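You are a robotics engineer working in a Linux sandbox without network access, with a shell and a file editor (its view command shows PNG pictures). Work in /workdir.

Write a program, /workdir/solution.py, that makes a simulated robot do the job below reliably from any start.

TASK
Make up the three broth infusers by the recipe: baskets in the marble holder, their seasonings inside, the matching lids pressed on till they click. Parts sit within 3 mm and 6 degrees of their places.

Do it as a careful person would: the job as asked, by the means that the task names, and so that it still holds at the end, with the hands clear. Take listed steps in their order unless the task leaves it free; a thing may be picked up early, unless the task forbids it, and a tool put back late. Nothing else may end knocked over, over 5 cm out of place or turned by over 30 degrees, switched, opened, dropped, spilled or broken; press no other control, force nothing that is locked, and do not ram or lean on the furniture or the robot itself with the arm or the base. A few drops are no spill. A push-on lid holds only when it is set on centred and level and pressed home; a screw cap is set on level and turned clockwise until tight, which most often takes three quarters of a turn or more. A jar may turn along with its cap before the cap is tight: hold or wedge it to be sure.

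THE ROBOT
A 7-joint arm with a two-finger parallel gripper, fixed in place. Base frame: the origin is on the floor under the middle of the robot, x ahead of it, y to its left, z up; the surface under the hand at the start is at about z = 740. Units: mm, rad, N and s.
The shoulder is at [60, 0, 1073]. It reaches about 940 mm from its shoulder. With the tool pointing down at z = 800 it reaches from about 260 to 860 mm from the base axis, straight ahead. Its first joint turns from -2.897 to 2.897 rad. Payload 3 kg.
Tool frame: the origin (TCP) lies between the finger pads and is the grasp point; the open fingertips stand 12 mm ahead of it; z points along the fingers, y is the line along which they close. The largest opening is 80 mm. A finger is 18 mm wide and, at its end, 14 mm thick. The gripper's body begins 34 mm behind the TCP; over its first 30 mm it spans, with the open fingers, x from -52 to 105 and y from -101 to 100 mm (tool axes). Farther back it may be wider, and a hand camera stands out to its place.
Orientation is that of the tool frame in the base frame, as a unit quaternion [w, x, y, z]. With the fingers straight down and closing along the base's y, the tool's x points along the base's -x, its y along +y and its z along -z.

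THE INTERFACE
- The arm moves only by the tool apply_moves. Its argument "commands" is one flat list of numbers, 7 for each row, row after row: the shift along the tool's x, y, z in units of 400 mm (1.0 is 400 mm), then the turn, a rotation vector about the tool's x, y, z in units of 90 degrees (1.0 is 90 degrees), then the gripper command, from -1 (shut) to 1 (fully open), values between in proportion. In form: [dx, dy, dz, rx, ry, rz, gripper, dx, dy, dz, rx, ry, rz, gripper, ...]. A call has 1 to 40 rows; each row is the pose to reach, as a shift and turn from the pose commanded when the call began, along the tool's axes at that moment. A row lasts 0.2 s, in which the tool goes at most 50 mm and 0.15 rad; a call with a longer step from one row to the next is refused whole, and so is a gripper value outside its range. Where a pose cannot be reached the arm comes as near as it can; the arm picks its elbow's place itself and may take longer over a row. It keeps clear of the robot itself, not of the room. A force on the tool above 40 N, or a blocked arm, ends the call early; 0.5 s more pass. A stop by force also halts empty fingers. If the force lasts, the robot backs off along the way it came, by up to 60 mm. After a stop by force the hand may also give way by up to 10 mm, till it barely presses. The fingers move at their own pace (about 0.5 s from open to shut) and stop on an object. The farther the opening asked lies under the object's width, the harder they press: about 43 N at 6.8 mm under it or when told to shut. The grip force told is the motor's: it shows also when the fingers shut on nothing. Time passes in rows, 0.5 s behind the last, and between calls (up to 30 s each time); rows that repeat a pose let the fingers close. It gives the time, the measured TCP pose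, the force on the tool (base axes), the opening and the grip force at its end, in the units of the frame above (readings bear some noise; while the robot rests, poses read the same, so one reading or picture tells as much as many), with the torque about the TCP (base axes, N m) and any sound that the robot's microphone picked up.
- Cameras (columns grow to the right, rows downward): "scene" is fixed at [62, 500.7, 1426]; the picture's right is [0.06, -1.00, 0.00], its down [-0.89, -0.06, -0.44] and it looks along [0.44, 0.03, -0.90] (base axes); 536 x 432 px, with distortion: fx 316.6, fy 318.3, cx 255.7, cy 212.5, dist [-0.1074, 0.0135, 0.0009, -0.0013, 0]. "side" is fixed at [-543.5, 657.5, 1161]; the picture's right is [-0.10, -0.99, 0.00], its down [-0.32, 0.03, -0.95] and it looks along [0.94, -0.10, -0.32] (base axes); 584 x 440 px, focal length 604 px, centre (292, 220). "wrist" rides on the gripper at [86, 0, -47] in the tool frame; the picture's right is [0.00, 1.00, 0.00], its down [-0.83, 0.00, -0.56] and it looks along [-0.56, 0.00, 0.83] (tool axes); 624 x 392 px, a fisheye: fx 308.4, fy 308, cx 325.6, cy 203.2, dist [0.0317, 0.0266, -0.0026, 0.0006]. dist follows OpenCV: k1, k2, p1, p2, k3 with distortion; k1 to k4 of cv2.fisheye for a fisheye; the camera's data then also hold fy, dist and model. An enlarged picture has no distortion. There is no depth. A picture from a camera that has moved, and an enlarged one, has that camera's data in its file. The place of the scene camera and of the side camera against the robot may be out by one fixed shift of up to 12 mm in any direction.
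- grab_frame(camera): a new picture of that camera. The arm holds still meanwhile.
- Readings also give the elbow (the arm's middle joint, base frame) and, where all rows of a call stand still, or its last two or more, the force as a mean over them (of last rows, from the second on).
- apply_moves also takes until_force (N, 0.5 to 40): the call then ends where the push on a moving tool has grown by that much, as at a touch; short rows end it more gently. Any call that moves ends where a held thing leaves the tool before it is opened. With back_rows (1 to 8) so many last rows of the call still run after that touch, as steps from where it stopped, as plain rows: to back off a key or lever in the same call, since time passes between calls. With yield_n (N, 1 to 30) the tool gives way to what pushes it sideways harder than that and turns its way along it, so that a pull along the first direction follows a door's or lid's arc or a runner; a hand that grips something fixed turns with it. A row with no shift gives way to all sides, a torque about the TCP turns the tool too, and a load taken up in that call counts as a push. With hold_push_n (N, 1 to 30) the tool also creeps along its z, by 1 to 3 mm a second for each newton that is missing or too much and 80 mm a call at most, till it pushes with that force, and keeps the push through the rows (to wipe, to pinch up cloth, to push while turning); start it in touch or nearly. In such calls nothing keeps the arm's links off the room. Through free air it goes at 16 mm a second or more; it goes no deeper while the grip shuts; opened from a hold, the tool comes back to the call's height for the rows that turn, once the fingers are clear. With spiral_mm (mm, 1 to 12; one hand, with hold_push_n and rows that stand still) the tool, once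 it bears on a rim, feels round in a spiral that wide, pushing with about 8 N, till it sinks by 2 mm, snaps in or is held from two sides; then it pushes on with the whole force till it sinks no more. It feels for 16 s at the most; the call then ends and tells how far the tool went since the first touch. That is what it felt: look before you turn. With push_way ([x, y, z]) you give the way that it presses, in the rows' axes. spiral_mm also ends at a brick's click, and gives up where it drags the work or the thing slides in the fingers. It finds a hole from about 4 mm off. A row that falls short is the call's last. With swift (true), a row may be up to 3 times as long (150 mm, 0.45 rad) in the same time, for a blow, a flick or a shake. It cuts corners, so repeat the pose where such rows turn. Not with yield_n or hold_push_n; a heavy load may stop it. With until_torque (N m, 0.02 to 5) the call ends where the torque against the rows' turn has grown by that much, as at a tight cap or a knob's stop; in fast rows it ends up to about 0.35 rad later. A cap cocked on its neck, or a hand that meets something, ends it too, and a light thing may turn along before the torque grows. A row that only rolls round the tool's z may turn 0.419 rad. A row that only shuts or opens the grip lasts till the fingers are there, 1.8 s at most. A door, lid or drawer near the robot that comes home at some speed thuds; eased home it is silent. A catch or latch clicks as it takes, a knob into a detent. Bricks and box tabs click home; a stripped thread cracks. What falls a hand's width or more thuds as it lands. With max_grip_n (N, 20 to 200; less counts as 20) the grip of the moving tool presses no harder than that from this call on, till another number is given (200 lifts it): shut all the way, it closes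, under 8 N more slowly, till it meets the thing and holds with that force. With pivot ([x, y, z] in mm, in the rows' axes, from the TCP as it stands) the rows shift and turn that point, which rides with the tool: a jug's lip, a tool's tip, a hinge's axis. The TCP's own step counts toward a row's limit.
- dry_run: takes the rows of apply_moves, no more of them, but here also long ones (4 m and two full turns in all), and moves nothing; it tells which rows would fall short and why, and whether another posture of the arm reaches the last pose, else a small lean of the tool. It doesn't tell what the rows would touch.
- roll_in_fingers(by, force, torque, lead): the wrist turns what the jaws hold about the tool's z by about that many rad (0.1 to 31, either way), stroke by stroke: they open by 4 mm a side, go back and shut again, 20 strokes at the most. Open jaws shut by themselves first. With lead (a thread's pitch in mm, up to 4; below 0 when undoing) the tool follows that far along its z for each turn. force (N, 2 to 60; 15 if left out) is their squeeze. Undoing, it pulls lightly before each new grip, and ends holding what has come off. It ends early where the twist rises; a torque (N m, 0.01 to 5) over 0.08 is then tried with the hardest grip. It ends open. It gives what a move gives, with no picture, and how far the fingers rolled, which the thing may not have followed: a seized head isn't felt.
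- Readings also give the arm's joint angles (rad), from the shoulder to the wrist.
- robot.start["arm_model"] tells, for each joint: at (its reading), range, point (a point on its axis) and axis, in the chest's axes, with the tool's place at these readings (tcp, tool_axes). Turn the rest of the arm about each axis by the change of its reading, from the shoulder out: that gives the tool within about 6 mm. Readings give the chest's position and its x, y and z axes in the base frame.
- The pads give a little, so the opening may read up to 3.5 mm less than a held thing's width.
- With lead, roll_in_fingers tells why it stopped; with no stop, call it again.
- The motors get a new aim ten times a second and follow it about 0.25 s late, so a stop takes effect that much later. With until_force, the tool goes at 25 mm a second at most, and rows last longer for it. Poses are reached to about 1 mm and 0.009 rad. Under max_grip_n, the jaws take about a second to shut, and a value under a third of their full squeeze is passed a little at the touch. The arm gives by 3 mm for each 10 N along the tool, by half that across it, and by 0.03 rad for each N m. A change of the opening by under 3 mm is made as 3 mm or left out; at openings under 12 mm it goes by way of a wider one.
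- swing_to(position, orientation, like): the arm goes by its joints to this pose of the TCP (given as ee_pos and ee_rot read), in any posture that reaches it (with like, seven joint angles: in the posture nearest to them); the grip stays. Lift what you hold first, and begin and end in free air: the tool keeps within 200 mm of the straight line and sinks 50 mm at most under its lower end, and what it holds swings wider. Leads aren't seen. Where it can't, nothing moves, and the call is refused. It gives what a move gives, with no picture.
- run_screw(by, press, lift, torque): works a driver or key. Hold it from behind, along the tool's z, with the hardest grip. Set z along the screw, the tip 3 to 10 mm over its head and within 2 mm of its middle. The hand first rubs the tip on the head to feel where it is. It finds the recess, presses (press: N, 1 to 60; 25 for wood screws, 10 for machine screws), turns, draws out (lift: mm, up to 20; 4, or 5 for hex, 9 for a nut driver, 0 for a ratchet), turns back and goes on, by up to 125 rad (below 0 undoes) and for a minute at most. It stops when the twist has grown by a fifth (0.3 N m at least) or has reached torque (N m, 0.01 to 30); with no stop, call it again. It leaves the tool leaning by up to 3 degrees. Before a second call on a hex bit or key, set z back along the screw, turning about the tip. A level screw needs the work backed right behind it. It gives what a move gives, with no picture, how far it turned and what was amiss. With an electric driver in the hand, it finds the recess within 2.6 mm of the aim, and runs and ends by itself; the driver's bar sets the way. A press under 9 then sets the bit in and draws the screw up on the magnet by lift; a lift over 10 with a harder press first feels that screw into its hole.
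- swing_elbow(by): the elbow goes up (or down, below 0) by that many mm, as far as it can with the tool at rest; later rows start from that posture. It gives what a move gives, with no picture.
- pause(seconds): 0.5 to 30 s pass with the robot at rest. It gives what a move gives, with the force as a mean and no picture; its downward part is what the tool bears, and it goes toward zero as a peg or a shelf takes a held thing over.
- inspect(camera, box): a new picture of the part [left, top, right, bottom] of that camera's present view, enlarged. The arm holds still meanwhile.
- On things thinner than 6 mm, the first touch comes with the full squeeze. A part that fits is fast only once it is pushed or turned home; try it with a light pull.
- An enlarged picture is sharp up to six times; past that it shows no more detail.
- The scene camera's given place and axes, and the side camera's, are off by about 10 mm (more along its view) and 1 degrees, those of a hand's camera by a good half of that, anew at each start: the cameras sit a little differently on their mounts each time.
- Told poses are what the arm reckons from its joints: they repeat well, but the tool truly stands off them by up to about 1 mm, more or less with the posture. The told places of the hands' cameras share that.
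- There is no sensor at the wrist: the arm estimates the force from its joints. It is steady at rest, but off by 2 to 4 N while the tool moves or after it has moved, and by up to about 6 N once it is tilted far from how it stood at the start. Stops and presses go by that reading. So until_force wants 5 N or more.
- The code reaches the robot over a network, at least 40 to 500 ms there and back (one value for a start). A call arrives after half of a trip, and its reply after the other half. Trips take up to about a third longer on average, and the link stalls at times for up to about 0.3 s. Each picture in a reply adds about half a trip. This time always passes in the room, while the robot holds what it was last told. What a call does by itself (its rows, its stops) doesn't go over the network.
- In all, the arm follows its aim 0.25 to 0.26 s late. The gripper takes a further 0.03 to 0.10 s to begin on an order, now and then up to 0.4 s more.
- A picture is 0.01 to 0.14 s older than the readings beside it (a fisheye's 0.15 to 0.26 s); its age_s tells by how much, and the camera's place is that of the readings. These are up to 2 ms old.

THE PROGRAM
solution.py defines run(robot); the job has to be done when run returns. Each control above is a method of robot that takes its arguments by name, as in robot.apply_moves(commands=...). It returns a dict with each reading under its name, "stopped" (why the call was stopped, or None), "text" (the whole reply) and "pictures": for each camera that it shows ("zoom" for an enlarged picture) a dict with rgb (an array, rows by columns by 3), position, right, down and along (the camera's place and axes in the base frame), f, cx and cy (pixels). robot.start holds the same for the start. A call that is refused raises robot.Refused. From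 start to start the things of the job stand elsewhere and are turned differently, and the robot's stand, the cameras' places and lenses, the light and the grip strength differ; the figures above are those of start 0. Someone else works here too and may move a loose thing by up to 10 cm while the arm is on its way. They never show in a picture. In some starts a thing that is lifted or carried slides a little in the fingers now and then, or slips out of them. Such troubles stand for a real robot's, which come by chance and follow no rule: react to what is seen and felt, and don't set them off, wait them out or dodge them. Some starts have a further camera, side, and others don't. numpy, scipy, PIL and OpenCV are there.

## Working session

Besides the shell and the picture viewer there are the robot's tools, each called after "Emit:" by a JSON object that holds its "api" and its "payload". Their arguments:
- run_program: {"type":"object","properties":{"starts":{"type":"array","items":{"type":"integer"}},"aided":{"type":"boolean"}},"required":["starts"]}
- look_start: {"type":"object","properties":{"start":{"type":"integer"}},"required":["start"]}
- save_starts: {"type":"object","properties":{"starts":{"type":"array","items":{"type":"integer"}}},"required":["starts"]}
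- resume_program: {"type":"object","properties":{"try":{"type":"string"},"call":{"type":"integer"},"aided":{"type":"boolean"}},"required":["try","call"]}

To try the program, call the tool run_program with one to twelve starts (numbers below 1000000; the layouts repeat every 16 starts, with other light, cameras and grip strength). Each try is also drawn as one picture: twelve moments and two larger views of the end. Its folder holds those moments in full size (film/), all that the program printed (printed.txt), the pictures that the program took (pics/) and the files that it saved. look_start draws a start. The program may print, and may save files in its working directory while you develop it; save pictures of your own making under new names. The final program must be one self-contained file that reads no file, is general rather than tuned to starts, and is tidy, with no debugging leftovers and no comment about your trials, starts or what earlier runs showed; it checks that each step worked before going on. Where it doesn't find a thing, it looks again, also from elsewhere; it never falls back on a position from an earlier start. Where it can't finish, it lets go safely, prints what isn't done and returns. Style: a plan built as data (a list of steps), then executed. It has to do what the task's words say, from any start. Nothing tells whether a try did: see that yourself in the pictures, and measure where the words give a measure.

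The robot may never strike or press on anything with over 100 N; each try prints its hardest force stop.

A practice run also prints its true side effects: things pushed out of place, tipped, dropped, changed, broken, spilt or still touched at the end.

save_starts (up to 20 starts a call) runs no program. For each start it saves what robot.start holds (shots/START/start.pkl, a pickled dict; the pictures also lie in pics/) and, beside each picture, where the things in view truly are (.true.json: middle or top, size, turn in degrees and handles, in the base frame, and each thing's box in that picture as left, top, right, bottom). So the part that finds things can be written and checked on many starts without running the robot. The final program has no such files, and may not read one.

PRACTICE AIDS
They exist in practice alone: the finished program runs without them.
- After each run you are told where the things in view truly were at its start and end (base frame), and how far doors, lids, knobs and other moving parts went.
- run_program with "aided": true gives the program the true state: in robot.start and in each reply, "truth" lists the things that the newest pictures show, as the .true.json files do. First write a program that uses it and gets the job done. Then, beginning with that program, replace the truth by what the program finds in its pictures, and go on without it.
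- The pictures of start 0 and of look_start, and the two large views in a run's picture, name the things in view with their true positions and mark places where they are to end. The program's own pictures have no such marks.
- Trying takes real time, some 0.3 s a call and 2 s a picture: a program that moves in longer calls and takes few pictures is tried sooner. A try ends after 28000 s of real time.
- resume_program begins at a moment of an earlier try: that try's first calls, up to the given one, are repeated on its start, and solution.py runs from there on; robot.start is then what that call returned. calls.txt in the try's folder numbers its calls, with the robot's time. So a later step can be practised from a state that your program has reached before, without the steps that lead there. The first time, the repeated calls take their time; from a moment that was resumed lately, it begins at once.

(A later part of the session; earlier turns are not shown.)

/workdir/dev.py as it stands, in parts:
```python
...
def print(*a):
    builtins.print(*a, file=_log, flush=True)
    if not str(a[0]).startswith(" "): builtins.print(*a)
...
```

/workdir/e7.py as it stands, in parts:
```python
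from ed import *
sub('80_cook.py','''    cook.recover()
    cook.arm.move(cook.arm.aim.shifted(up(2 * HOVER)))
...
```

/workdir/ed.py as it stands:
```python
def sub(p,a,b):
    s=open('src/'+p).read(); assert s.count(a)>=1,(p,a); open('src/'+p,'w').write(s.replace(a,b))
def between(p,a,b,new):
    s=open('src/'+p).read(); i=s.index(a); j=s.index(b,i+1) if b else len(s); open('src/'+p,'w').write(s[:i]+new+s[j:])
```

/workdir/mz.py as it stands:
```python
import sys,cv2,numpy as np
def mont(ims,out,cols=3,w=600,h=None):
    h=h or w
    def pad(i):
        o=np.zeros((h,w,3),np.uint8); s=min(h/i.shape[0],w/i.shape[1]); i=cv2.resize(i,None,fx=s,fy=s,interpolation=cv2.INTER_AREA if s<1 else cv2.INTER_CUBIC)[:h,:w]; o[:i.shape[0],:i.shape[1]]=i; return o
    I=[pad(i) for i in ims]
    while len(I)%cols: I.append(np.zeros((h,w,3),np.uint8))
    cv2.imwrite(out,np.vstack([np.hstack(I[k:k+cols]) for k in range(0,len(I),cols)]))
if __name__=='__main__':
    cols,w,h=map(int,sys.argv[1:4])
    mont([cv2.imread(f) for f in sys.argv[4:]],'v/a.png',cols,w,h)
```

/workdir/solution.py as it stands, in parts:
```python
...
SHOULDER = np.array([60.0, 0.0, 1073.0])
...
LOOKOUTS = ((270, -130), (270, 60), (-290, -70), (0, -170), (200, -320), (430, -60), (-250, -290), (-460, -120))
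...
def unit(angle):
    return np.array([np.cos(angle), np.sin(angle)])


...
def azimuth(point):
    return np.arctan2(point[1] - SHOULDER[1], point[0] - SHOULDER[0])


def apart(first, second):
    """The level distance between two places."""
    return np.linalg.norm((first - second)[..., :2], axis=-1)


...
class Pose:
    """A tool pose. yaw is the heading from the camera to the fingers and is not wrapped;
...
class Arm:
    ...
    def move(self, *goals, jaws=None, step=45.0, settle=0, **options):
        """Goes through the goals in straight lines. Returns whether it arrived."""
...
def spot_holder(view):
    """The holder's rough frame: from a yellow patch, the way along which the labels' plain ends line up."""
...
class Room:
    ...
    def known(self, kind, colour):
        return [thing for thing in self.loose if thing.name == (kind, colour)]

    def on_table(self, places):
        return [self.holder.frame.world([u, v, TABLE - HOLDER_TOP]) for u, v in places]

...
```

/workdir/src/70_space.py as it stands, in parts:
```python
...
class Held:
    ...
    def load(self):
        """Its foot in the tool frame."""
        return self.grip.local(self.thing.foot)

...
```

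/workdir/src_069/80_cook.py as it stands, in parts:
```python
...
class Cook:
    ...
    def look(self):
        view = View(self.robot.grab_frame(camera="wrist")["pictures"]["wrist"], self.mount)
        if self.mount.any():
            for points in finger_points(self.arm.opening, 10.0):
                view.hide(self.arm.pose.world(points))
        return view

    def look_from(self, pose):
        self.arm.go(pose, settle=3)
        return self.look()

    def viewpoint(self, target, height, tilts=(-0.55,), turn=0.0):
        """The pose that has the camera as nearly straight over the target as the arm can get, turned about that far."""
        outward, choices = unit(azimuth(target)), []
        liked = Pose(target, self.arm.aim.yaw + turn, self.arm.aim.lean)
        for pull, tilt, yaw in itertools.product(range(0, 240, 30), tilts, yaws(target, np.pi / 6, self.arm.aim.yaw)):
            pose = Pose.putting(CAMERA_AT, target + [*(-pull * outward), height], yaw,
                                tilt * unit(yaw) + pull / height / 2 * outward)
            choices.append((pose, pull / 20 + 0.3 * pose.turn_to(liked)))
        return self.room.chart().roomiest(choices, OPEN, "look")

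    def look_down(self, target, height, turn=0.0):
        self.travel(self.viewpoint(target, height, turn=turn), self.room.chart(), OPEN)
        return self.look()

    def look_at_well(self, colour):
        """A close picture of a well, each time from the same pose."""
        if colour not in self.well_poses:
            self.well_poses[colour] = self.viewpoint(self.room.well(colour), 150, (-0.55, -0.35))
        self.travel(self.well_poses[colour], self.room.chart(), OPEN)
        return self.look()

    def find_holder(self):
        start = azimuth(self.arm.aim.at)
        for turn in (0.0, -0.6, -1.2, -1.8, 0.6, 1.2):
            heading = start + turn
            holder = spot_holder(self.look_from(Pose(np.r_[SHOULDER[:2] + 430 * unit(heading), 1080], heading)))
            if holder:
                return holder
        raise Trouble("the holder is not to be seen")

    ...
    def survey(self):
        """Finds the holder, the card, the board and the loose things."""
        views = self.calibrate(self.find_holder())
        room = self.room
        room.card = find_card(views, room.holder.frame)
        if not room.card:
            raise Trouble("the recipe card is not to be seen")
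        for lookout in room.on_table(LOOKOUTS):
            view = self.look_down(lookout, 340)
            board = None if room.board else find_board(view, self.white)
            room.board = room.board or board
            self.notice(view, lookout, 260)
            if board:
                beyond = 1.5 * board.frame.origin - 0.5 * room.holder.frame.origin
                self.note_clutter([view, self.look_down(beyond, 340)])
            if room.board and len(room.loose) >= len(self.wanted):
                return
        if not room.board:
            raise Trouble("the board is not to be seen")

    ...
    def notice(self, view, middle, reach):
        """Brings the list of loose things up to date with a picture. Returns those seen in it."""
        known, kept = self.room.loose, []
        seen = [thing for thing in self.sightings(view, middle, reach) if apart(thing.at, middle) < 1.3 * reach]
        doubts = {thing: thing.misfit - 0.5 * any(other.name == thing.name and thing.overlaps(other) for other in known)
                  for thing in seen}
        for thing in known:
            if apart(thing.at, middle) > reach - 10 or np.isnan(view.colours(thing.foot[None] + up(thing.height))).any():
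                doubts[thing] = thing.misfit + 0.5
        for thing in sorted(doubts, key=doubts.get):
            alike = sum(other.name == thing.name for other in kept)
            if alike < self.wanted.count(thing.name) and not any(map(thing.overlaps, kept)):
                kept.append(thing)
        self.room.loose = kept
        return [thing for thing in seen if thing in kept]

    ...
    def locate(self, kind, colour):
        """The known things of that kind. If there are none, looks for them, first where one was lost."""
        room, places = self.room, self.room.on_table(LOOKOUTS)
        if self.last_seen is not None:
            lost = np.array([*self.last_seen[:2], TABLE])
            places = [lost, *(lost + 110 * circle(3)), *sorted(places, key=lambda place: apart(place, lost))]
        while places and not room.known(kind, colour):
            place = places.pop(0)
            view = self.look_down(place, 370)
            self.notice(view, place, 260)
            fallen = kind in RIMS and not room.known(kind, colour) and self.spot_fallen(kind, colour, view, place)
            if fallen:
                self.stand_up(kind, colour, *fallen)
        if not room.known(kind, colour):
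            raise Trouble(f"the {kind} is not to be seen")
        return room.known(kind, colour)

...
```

```bash
cd /workdir && python - <<'EOF'
from dv import *
for s in [211,0,3,8,4]:
    d=pickle.load(open(f'shots/{s}/start.pkl','rb'))
    print(s,{k:np.round(p['position']).tolist() for k,p in d['pictures'].items()})
import glob
for s in (100,20,104,38,39,208):
    print(s,[(f.split('_')[-1][:-5],np.round(json.load(open(f))['position']).tolist()) for f in sorted(glob.glob(sorted(glob.glob(f'runs/*_start{s}'))[-1]+'/pics/000_s*.json'))])
d=pickle.load(open('shots/211/start.pkl','rb'))
ims=[cv2.resize(p['rgb'][...,::-1],None,fx=400/p['rgb'].shape[0],fy=400/p['rgb'].shape[0]) for p in d['pictures'].values()]
cv2.imwrite('v/s211.png',np.hstack(ims)); print(list(d['pictures'])); print(np.round(d['arm_model']['range'],2).tolist())
EOF
```

```text
211 {'scene': [395.0, -478.0, 1435.0], 'wrist': [-203.0, 440.0, 1127.0], 'side': [-474.0, 936.0, 1154.0]}
0 {'scene': [62.0, 501.0, 1426.0], 'wrist': [270.0, 329.0, 1115.0], 'side': [-544.0, 658.0, 1161.0]}
3 {'scene': [408.0, -626.0, 1281.0], 'wrist': [-127.0, 495.0, 1080.0], 'side': [-493.0, 835.0, 1095.0]}
8 {'scene': [222.0, 508.0, 1264.0], 'wrist': [-89.0, 546.0, 1082.0], 'side': [-501.0, 604.0, 1117.0]}
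4 {'scene': [395.0, 637.0, 1427.0], 'wrist': [-40.0, 405.0, 1068.0], 'side': [-468.0, 801.0, 1224.0]}
100 [('scene', [391.0, 641.0, 1426.0]), ('side', [-554.0, 595.0, 1230.0])]
20 [('scene', [407.0, -624.0, 1446.0]), ('side', [-512.0, 773.0, 1251.0])]
104 [('scene', [391.0, 498.0, 1425.0]), ('side', [-421.0, 847.0, 1196.0])]
38 [('scene', [55.0, 639.0, 1426.0]), ('side', [-472.0, 849.0, 1154.0])]
39 [('scene', [215.0, 642.0, 1425.0]), ('side', [-400.0, 934.0, 1101.0])]
208 [('scene', [393.0, 495.0, 1424.0]), ('side', [-878.0, 681.0, 1334.0])]
['scene', 'wrist', 'side']
[[-2.86, 2.86], [-1.73, 1.73], [-2.86, 2.86], [0.1, 3.04], [-2.86, 2.86], [-0.58, 3.12], [-3.65, 2.08]]
```

View /workdir/v/s211.png

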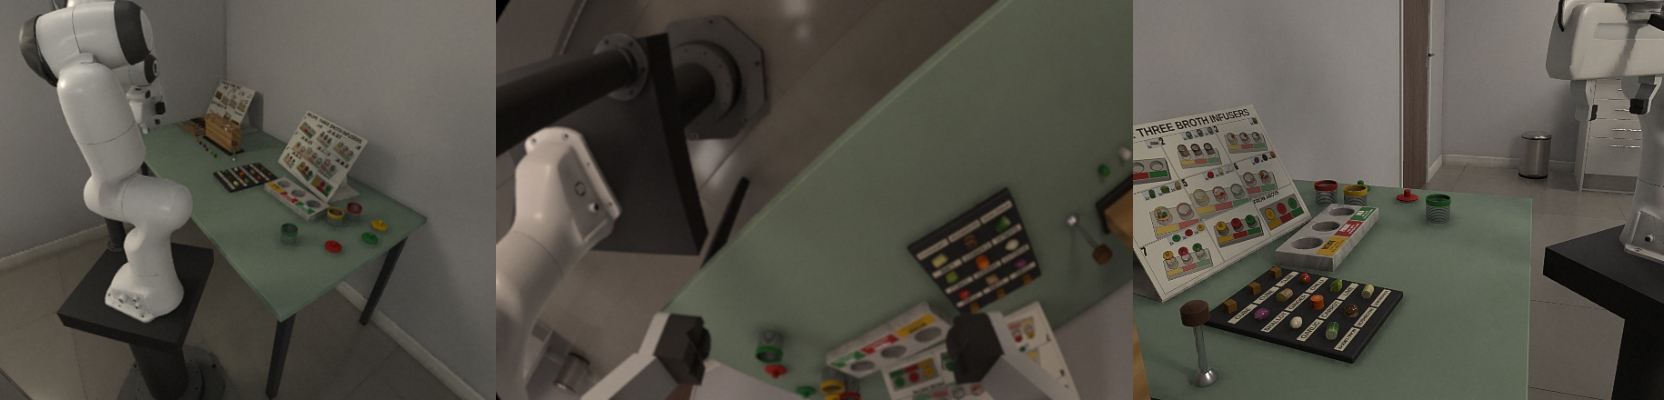

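```bash
cd /workdir && python - <<'EOF'
from ed import *
between('80_cook.py','    def look_from(self','    def viewpoint(self','''    def look_from(self, pose):
        """A picture from the pose, or from as near to it as the arm gets."""
        self.arm.move(pose, settle=3)
        return self.look()

''')
sub('80_cook.py','''    def look_at_well(self''','''    def overviews(self, places, height):
        """Goes from place to place and gives each with a picture from over it, but for those it can't get to."""
        for place in places:
            with suppress(Trouble):
                yield place, self.look_down(place, height)

    def look_at_well(self''')
between('80_cook.py','    def find_holder(self','            if holder:\n','''    def find_holder(self):
        """Looks round in front of the robot. The hand turns only once it is there, clear of a mast on the stand."""
        start = np.clip(azimuth(self.arm.aim.at), -1.2, 1.2)
        for heading in (start, *np.copysign(0.6, start) * np.arange(2.5, -3, -1)):
            place = np.r_[SHOULDER[:2] + 430 * unit(heading), 1080]
            self.arm.move(replace(self.arm.aim, at=place))
            holder = spot_holder(self.look_from(Pose(place, heading)))
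''')
sub('80_cook.py','''        for lookout in room.on_table(LOOKOUTS):
            view = self.look_down(lookout, 340)
''','''        for lookout, view in self.overviews(room.on_table(LOOKOUTS), 340):
''')
sub('80_cook.py','''        while places and not room.known(kind, colour):
            place = places.pop(0)
            view = self.look_down(place, 370)
''','''        for place, view in self.overviews(itertools.takewhile(lambda _: not room.known(kind, colour), places), 370):
''')
EOF
./build.sh final; sed -n '/def overviews/,/def look_at_well/p;/def find_holder/,/raise Trouble/p;/def locate/,/return room.known/p' solution.py | grep -v '^$' | head -50
python - <<'EOF'
from dv import *
fs=sorted(glob.glob('runs/069_start202/pics/*_wrist.png')); out=[]
for f in fs:
    j=json.load(open(f[:-4]+'.json')); p=np.array(j['position'])
    if apart(p,np.array([227,798,0]))<150 and p[2]<1000: out.append((f,p))
print([(f[-13:-10],p.round().tolist()) for f,p in out[:4]])
cv2.imwrite('v/s202.png',np.hstack([cv2.resize(cv2.imread(f),None,fx=.75,fy=.75) for f,_ in out[:3]]))
EOF
```

```text
    def overviews(self, places, height):
        """Goes from place to place and gives each with a picture from over it, but for those it can't get to."""
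        for place in places:
            with suppress(Trouble):
                yield place, self.look_down(place, height)
    def look_at_well(self, colour):
    def find_holder(self):
        """Looks round in front of the robot. The hand turns only once it is there, clear of a mast on the stand."""
        start = np.clip(azimuth(self.arm.aim.at), -1.2, 1.2)
        for heading in (start, *np.copysign(0.6, start) * np.arange(2.5, -3, -1)):
            place = np.r_[SHOULDER[:2] + 430 * unit(heading), 1080]
            self.arm.move(replace(self.arm.aim, at=place))
            holder = spot_holder(self.look_from(Pose(place, heading)))
            if holder:
                return holder
        raise Trouble("the holder is not to be seen")
    def locate(self, kind, colour):
        """The known things of that kind. If there are none, looks for them, first where one was lost."""
        room, places = self.room, self.room.on_table(LOOKOUTS)
        if self.last_seen is not None:
            lost = np.array([*self.last_seen[:2], TABLE])
            places = [lost, *(lost + 110 * circle(3)), *sorted(places, key=lambda place: apart(place, lost))]
        for place, view in self.overviews(itertools.takewhile(lambda _: not room.known(kind, colour), places), 370):
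            self.notice(view, place, 260)
            fallen = kind in RIMS and not room.known(kind, colour) and self.spot_fallen(kind, colour, view, place)
            if fallen:
                self.stand_up(kind, colour, *fallen)
        if not room.known(kind, colour):
            raise Trouble(f"the {kind} is not to be seen")
        return room.known(kind, colour)
[('092', [344.0, 796.0, 867.0]), ('106', [175.0, 898.0, 892.0]), ('124', [284.0, 834.0, 884.0]), ('165', [244.0, 691.0, 859.0])]
```

View /workdir/v/s202.png

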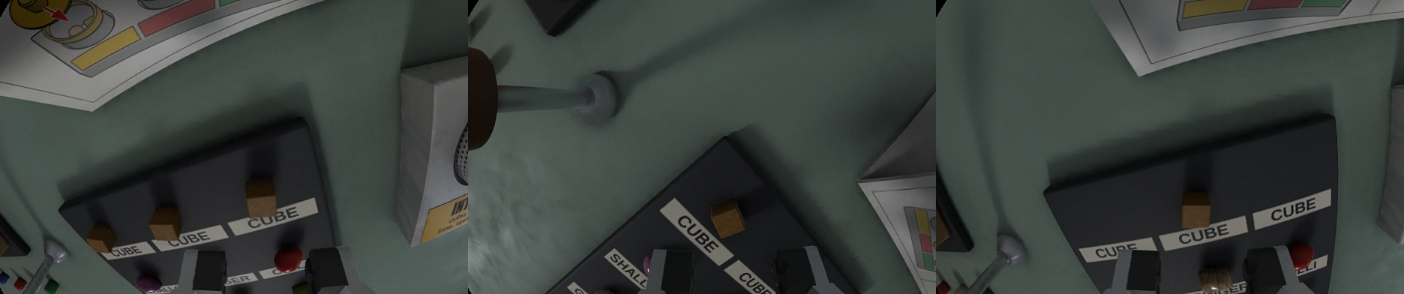

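```bash
cd /workdir && python - <<'EOF'
from ed import *
sub('80_cook.py','if apart(thing.at, middle) > reach - 10 or','if apart(thing.at, middle) > reach / 2 or')
EOF
./build.sh final && cp -r src src_072 && OMP_NUM_THREADS=1 python fake.py 5 1 0 13
```

```text
13 5 top890 24s 
```

Emit:
{"api": "run_program", "payload": {"starts": [211,300,301,302,303,304]}}

```text
start 211: the program ran to its end; ended at 570 s after 283 calls; force stops 0; side effects: none; picture: runs/072_start211/film.png
truly, at the start (base frame, mm): yellow infuser basket middle [578.0, 454.0, 767.0], turned -47.0 degrees; bouillon cube middle [221.0, 836.0, 759.0], turned -69.0 degrees; ginger chunk middle [212.0, 752.0, 760.0], turned -56.0 degrees; lime chunk middle [203.0, 667.0, 761.0], turned -43.0 degrees; spring onion chunk middle [81.0, 723.0, 760.0], turned -30.0 degrees; red infuser basket middle [654.0, 502.0, 767.0], turned -58.0 degrees; bouillon cube middle [259.0, 789.0, 759.0], turned -67.0 degrees; small peeled clove middle [128.0, 761.0, 760.0], turned -54.0 degrees; lemongrass chunk middle [156.0, 630.0, 759.0], turned -41.0 degrees; red cherry pepper middle [249.0, 704.0, 760.0], turned -28.0 degrees; green infuser basket middle [410.0, 317.0, 767.0], turned -21.0 degrees; bouillon cube middle [296.0, 742.0, 759.0], turned -65.0 degrees; carrot chunk middle [165.0, 714.0, 759.0], turned -52.0 degrees; mushroom cap middle [118.0, 676.0, 760.0], turned -39.0 degrees; small shallot middle [174.0, 798.0, 760.0], turned -76.0 degrees; yellow infuser lid middle [756.0, 464.0, 755.0], turned -26.0 degrees
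truly, at the end (base frame, mm): yellow infuser basket middle [371.0, 657.0, 777.0], turned -36.0 degrees; bouillon cube middle [384.0, 660.0, 761.0], turned -134.0 degrees; ginger chunk middle [355.0, 650.0, 763.0], turned 176.0 degrees; lime chunk middle [365.0, 669.0, 759.0], turned -5.0 degrees; spring onion chunk middle [368.0, 639.0, 764.0], turned -15.0 degrees; red infuser basket middle [436.0, 592.0, 777.0], turned -58.0 degrees; bouillon cube middle [451.0, 594.0, 761.0], turned -53.0 degrees; small peeled clove middle [438.0, 610.0, 764.0], turned 177.0 degrees; lemongrass chunk middle [422.0, 599.0, 762.0], turned 44.0 degrees; red cherry pepper middle [436.0, 580.0, 763.0], turned 48.0 degrees; green infuser basket middle [501.0, 526.0, 777.0], turned -38.0 degrees; bouillon cube middle [512.0, 525.0, 761.0], turned -69.0 degrees; carrot chunk middle [500.0, 541.0, 764.0], turned -160.0 degrees; mushroom cap middle [501.0, 510.0, 764.0], turned 109.0 degrees; small shallot middle [486.0, 525.0, 762.0], turned -38.0 degrees; yellow infuser lid middle [371.0, 657.0, 813.0], turned -23.0 degrees

start 300: the program ran to its end; ended at 556 s after 280 calls; force stops 0; side effects: none; picture: runs/072_start300/film.png
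truly, at the start (base frame, mm): yellow infuser basket middle [566.0, 451.0, 767.0], turned -43.0 degrees; bouillon cube middle [163.0, 839.0, 759.0], turned -59.0 degrees; ginger chunk middle [170.0, 755.0, 760.0], turned -46.0 degrees; lime chunk middle [176.0, 670.0, 761.0], turned -33.0 degrees; spring onion chunk middle [46.0, 703.0, 760.0], turned -20.0 degrees; red infuser basket middle [703.0, 563.0, 767.0], turned -51.0 degrees; bouillon cube middle [209.0, 800.0, 759.0], turned -57.0 degrees; small peeled clove middle [85.0, 748.0, 760.0], turned -44.0 degrees; lemongrass chunk middle [137.0, 624.0, 759.0], turned -31.0 degrees; red cherry pepper middle [215.0, 715.0, 760.0], turned -18.0 degrees; green infuser basket middle [458.0, 362.0, 767.0], turned -62.0 degrees; bouillon cube middle [254.0, 761.0, 759.0], turned -55.0 degrees; carrot chunk middle [130.0, 709.0, 759.0], turned -42.0 degrees; mushroom cap middle [91.0, 663.0, 760.0], turned -29.0 degrees; small shallot middle [124.0, 793.0, 760.0], turned -66.0 degrees; yellow infuser lid middle [763.0, 468.0, 755.0], turned -12.0 degrees
truly, at the end (base frame, mm): yellow infuser basket middle [371.0, 657.0, 777.0], turned -37.0 degrees; bouillon cube middle [381.0, 657.0, 761.0], turned -68.0 degrees; ginger chunk middle [370.0, 672.0, 766.0], turned 33.0 degrees; lime chunk middle [361.0, 662.0, 763.0], turned -30.0 degrees; spring onion chunk middle [363.0, 641.0, 764.0], turned -52.0 degrees; red infuser basket middle [436.0, 592.0, 777.0], turned -80.0 degrees; bouillon cube middle [447.0, 592.0, 761.0], turned -52.0 degrees; small peeled clove middle [433.0, 575.0, 764.0], turned -102.0 degrees; lemongrass chunk middle [433.0, 610.0, 765.0], turned -14.0 degrees; red cherry pepper middle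 [418.0, 588.0, 762.0], turned 102.0 degrees; green infuser basket middle [501.0, 527.0, 777.0], turned -62.0 degrees; bouillon cube middle [509.0, 533.0, 761.0], turned -51.0 degrees; carrot chunk middle [515.0, 520.0, 777.0], turned 101.0 degrees; mushroom cap middle [489.0, 540.0, 764.0], turned 47.0 degrees; small shallot middle [500.0, 513.0, 763.0], turned -143.0 degrees; yellow infuser lid middle [371.0, 657.0, 813.0], turned -8.0 degrees

start 301: the program ran to its end; ended at 581 s after 286 calls; force stops 0; side effects: none; picture: runs/072_start301/film.png
truly, at the start (base frame, mm): yellow infuser basket middle [568.0, 440.0, 767.0], turned -42.0 degrees; bouillon cube middle [226.0, 854.0, 759.0], turned -78.0 degrees; ginger chunk middle [205.0, 772.0, 760.0], turned -65.0 degrees; lime chunk middle [183.0, 690.0, 761.0], turned -52.0 degrees; spring onion chunk middle [71.0, 763.0, 760.0], turned -39.0 degrees; red infuser basket middle [637.0, 488.0, 767.0], turned -52.0 degrees; bouillon cube middle [256.0, 802.0, 759.0], turned -76.0 degrees; small peeled clove middle [123.0, 793.0, 760.0], turned -63.0 degrees; lemongrass chunk middle [131.0, 659.0, 759.0], turned -50.0 degrees; red cherry pepper middle [235.0, 720.0, 760.0], turned -37.0 degrees; green infuser basket middle [527.0, 373.0, 767.0], turned -44.0 degrees; bouillon cube middle [287.0, 750.0, 759.0], turned -74.0 degrees; carrot chunk middle [153.0, 741.0, 759.0], turned -61.0 degrees; mushroom cap middle [101.0, 711.0, 760.0], turned -48.0 degrees; small shallot middle [174.0, 823.0, 760.0], turned -85.0 degrees; yellow infuser lid middle [741.0, 555.0, 755.0], turned -65.0 degrees
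truly, at the end (base frame, mm): yellow infuser basket middle [370.0, 657.0, 777.0], turned -42.0 degrees; bouillon cube middle [381.0, 657.0, 761.0], turned -149.0 degrees; ginger chunk middle [373.0, 675.0, 763.0], turned 160.0 degrees; lime chunk middle [362.0, 666.0, 763.0], turned -161.0 degrees; spring onion chunk middle [367.0, 642.0, 764.0], turned -32.0 degrees; red infuser basket middle [435.0, 592.0, 777.0], turned -50.0 degrees; bouillon cube middle [445.0, 590.0, 761.0], turned -131.0 degrees; small peeled clove middle [433.0, 605.0, 763.0], turned 172.0 degrees; lemongrass chunk middle [422.0, 589.0, 761.0], turned -134.0 degrees; red cherry pepper middle [435.0, 575.0, 763.0], turned 35.0 degrees; green infuser basket middle [500.0, 526.0, 777.0], turned -43.0 degrees; bouillon cube middle [513.0, 526.0, 761.0], turned -62.0 degrees; carrot chunk middle [499.0, 543.0, 764.0], turned -2.0 degrees; mushroom cap middle [496.0, 509.0, 764.0], turned 154.0 degrees; small shallot middle [489.0, 526.0, 762.0], turned -43.0 degrees; yellow infuser lid middle [370.0, 657.0, 813.0], turned -155.0 degrees

start 302: the program ran to its end; ended at 602 s after 285 calls; force stops 0; side effects: none; picture: runs/072_start302/film.png
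truly, at the start (base frame, mm): yellow infuser basket middle [728.0, -87.0, 767.0], turned -110.0 degrees; bouillon cube middle [769.0, 481.0, 759.0], turned -111.0 degrees; ginger chunk middle [706.0, 425.0, 760.0], turned -98.0 degrees; lime chunk middle [643.0, 368.0, 761.0], turned -85.0 degrees; spring onion chunk middle [589.0, 491.0, 760.0], turned -72.0 degrees; red infuser basket middle [814.0, -96.0, 767.0], turned -87.0 degrees; bouillon cube middle [765.0, 421.0, 759.0], turned -109.0 degrees; small peeled clove middle [649.0, 487.0, 760.0], turned -96.0 degrees; lemongrass chunk middle [583.0, 371.0, 759.0], turned -83.0 degrees; red cherry pepper middle [702.0, 364.0, 760.0], turned -70.0 degrees; green infuser basket middle [526.0, -5.0, 767.0], turned -100.0 degrees; bouillon cube middle [762.0, 361.0, 759.0], turned -107.0 degrees; carrot chunk middle [646.0, 428.0, 759.0], turned -94.0 degrees; mushroom cap middle [586.0, 431.0, 760.0], turned -81.0 degrees; small shallot middle [709.0, 484.0, 760.0], turned -118.0 degrees; yellow infuser lid middle [905.0, -110.0, 755.0], turned -82.0 degrees
truly, at the end (base frame, mm): yellow infuser basket middle [726.0, 203.0, 777.0], turned -103.0 degrees; bouillon cube middle [731.0, 194.0, 761.0], turned -63.0 degrees; ginger chunk middle [738.0, 214.0, 763.0], turned 92.0 degrees; lime chunk middle [725.0, 216.0, 763.0], turned 168.0 degrees; spring onion chunk middle [708.0, 197.0, 764.0], turned -81.0 degrees; red infuser basket middle [726.0, 111.0, 777.0], turned -86.0 degrees; bouillon cube middle [732.0, 102.0, 761.0], turned -119.0 degrees; small peeled clove middle [744.0, 115.0, 761.0], turned 117.0 degrees; lemongrass chunk middle [724.0, 126.0, 766.0], turned -16.0 degrees; red cherry pepper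 middle [709.0, 116.0, 762.0], turned 107.0 degrees; green infuser basket middle [726.0, 19.0, 777.0], turned -100.0 degrees; bouillon cube middle [735.0, 10.0, 761.0], turned -115.0 degrees; carrot chunk middle [740.0, 28.0, 764.0], turned -58.0 degrees; mushroom cap middle [708.0, 16.0, 764.0], turned -84.0 degrees; small shallot middle [723.0, 23.0, 762.0], turned -89.0 degrees; yellow infuser lid middle [726.0, 203.0, 813.0], turned 12.0 degrees

start 303: the program ran to its end; ended at 513 s after 282 calls; force stops 0; side effects: none; picture: runs/072_start303/film.png
truly, at the start (base frame, mm): yellow infuser basket middle [716.0, -91.0, 767.0], turned -78.0 degrees; bouillon cube middle [785.0, 450.0, 759.0], turned -103.0 degrees; ginger chunk middle [730.0, 385.0, 760.0], turned -90.0 degrees; lime chunk middle [675.0, 320.0, 761.0], turned -77.0 degrees; spring onion chunk middle [605.0, 435.0, 760.0], turned -64.0 degrees; red infuser basket middle [864.0, -63.0, 767.0], turned -117.0 degrees; bouillon cube middle [790.0, 390.0, 759.0], turned -101.0 degrees; small peeled clove middle [665.0, 440.0, 760.0], turned -88.0 degrees; lemongrass chunk middle [615.0, 315.0, 759.0], turned -75.0 degrees; red cherry pepper middle [735.0, 325.0, 760.0], turned -62.0 degrees; green infuser basket middle [556.0, -85.0, 767.0], turned -96.0 degrees; bouillon cube middle [795.0, 330.0, 759.0], turned -99.0 degrees; carrot chunk middle [670.0, 380.0, 759.0], turned -86.0 degrees; mushroom cap middle [610.0, 375.0, 760.0], turned -73.0 degrees; small shallot middle [725.0, 445.0, 760.0], turned -110.0 degrees; yellow infuser lid middle [843.0, -211.0, 755.0], turned -67.0 degrees
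truly, at the end (base frame, mm): yellow infuser basket middle [726.0, 203.0, 777.0], turned -77.0 degrees; bouillon cube middle [732.0, 196.0, 761.0], turned -151.0 degrees; ginger chunk middle [743.0, 209.0, 764.0], turned -78.0 degrees; lime chunk middle [725.0, 216.0, 763.0], turned 166.0 degrees; spring onion chunk middle [710.0, 194.0, 764.0], turned -61.0 degrees; red infuser basket middle [727.0, 110.0, 777.0], turned -133.0 degrees; bouillon cube middle [734.0, 103.0, 761.0], turned -100.0 degrees; small peeled clove middle [723.0, 93.0, 775.0], turned 164.0 degrees; lemongrass chunk middle [739.0, 122.0, 765.0], turned -20.0 degrees; red cherry pepper middle [711.0, 118.0, 762.0], turned 97.0 degrees; green infuser basket middle [726.0, 18.0, 777.0], turned -95.0 degrees; bouillon cube middle [736.0, 10.0, 761.0], turned -91.0 degrees; carrot chunk middle [738.0, 25.0, 777.0], turned -90.0 degrees; mushroom cap middle [722.0, 35.0, 766.0], turned -26.0 degrees; small shallot middle [716.0, 8.0, 763.0], turned 166.0 degrees; yellow infuser lid middle [726.0, 203.0, 813.0], turned -67.0 degrees

start 304: the program ran to its end; ended at 564 s after 285 calls; force stops 0; side effects: none; picture: runs/072_start304/film.png
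truly, at the start (base frame, mm): yellow infuser basket middle [595.0, 444.0, 767.0], turned -42.0 degrees; bouillon cube middle [227.0, 835.0, 759.0], turned -78.0 degrees; ginger chunk middle [205.0, 753.0, 760.0], turned -65.0 degrees; lime chunk middle [184.0, 671.0, 761.0], turned -52.0 degrees; spring onion chunk middle [72.0, 744.0, 760.0], turned -39.0 degrees; red infuser basket middle [674.0, 530.0, 767.0], turned -40.0 degrees; bouillon cube middle [257.0, 784.0, 759.0], turned -76.0 degrees; small peeled clove middle [123.0, 774.0, 760.0], turned -63.0 degrees; lemongrass chunk middle [132.0, 641.0, 759.0], turned -50.0 degrees; red cherry pepper middle [236.0, 701.0, 760.0], turned -37.0 degrees; green infuser basket middle [412.0, 410.0, 767.0], turned -74.0 degrees; bouillon cube middle [288.0, 732.0, 759.0], turned -74.0 degrees; carrot chunk middle [154.0, 723.0, 759.0], turned -61.0 degrees; mushroom cap middle [102.0, 692.0, 760.0], turned -48.0 degrees; small shallot middle [175.0, 805.0, 760.0], turned -85.0 degrees; yellow infuser lid middle [761.0, 466.0, 755.0], turned -21.0 degrees
truly, at the end (base frame, mm): yellow infuser basket middle [371.0, 657.0, 777.0], turned -38.0 degrees; bouillon cube middle [380.0, 658.0, 761.0], turned -145.0 degrees; ginger chunk middle [371.0, 674.0, 763.0], turned 128.0 degrees; lime chunk middle [354.0, 663.0, 763.0], turned -59.0 degrees; spring onion chunk middle [360.0, 642.0, 764.0], turned -52.0 degrees; red infuser basket middle [436.0, 592.0, 777.0], turned -40.0 degrees; bouillon cube middle [447.0, 590.0, 761.0], turned -54.0 degrees; small peeled clove middle [445.0, 608.0, 766.0], turned -97.0 degrees; lemongrass chunk middle [431.0, 601.0, 764.0], turned -163.0 degrees; red cherry pepper middle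 [420.0, 585.0, 762.0], turned 150.0 degrees; green infuser basket middle [501.0, 526.0, 777.0], turned -75.0 degrees; bouillon cube middle [513.0, 525.0, 761.0], turned -59.0 degrees; carrot chunk middle [495.0, 527.0, 774.0], turned -43.0 degrees; mushroom cap middle [498.0, 539.0, 763.0], turned 66.0 degrees; small shallot middle [486.0, 515.0, 762.0], turned -57.0 degrees; yellow infuser lid middle [371.0, 657.0, 813.0], turned -19.0 degrees
```

```bash
cd /workdir && wc -l solution.py && md5sum solution.py && python -c "import ast;ast.parse(open('solution.py').read())" && ls
```

```text
1548 solution.py
0a465ac4f97bd03f4b01643e2260b1eb  solution.py
__pycache__
ba.py
build.sh
cal6.pkl
dev.py
dev_survey.py
dv.py
e1.py
e10.py
e11.py
e2.py
e3.py
e4.py
e5.py
e6.py
e7.py
e8.py
e9.py
ed.py
ends_066.png
f1.txt
f2.txt
fake.py
fl.sh
ik.py
lg.sh
lib0.py
lids.pkl
lids.py
meas1.py
meas2.py
mont.py
mz.py
noroom.pkl
orth0.py
pics
plan.py
runs
sheet.py
shots
solution.py
src
src_056
src_065
src_067
src_069
src_072
st.sh
start0
t1.py
t10.py
t11.py
t12.py
t13.py
t14.py
t2.py
t20.py
t21.py
t22.py
t23.py
t24.py
t25.py
t26.py
t27.py
t28.py
t29.py
t3.py
t30.py
t31.py
t32.py
t33.py
t34.py
t35.py
t36.py
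t4.py
t40.py
t41.py
t42.py
t43.py
t44.py
t45.py
t46.py
t47.py
t48.py
t49.py
t5.py
t50.py
t51.py
t52.py
t53.py
t54.py
t55.py
t56.py
t57.py
t58.py
t59.py
t6.py
t60.py
t61.py
t62.py
t63.py
t64.py
t7.py
t8.py
t9.py
v
vis0.py
vl.py
worlds.pkl
x0.npy
x1.py
x10.py
x11.py
x12.py
x2.py
x2head.py
x3.py
x4.py
x5.py
x6.py
x7.py
x8.py
x9.py
```

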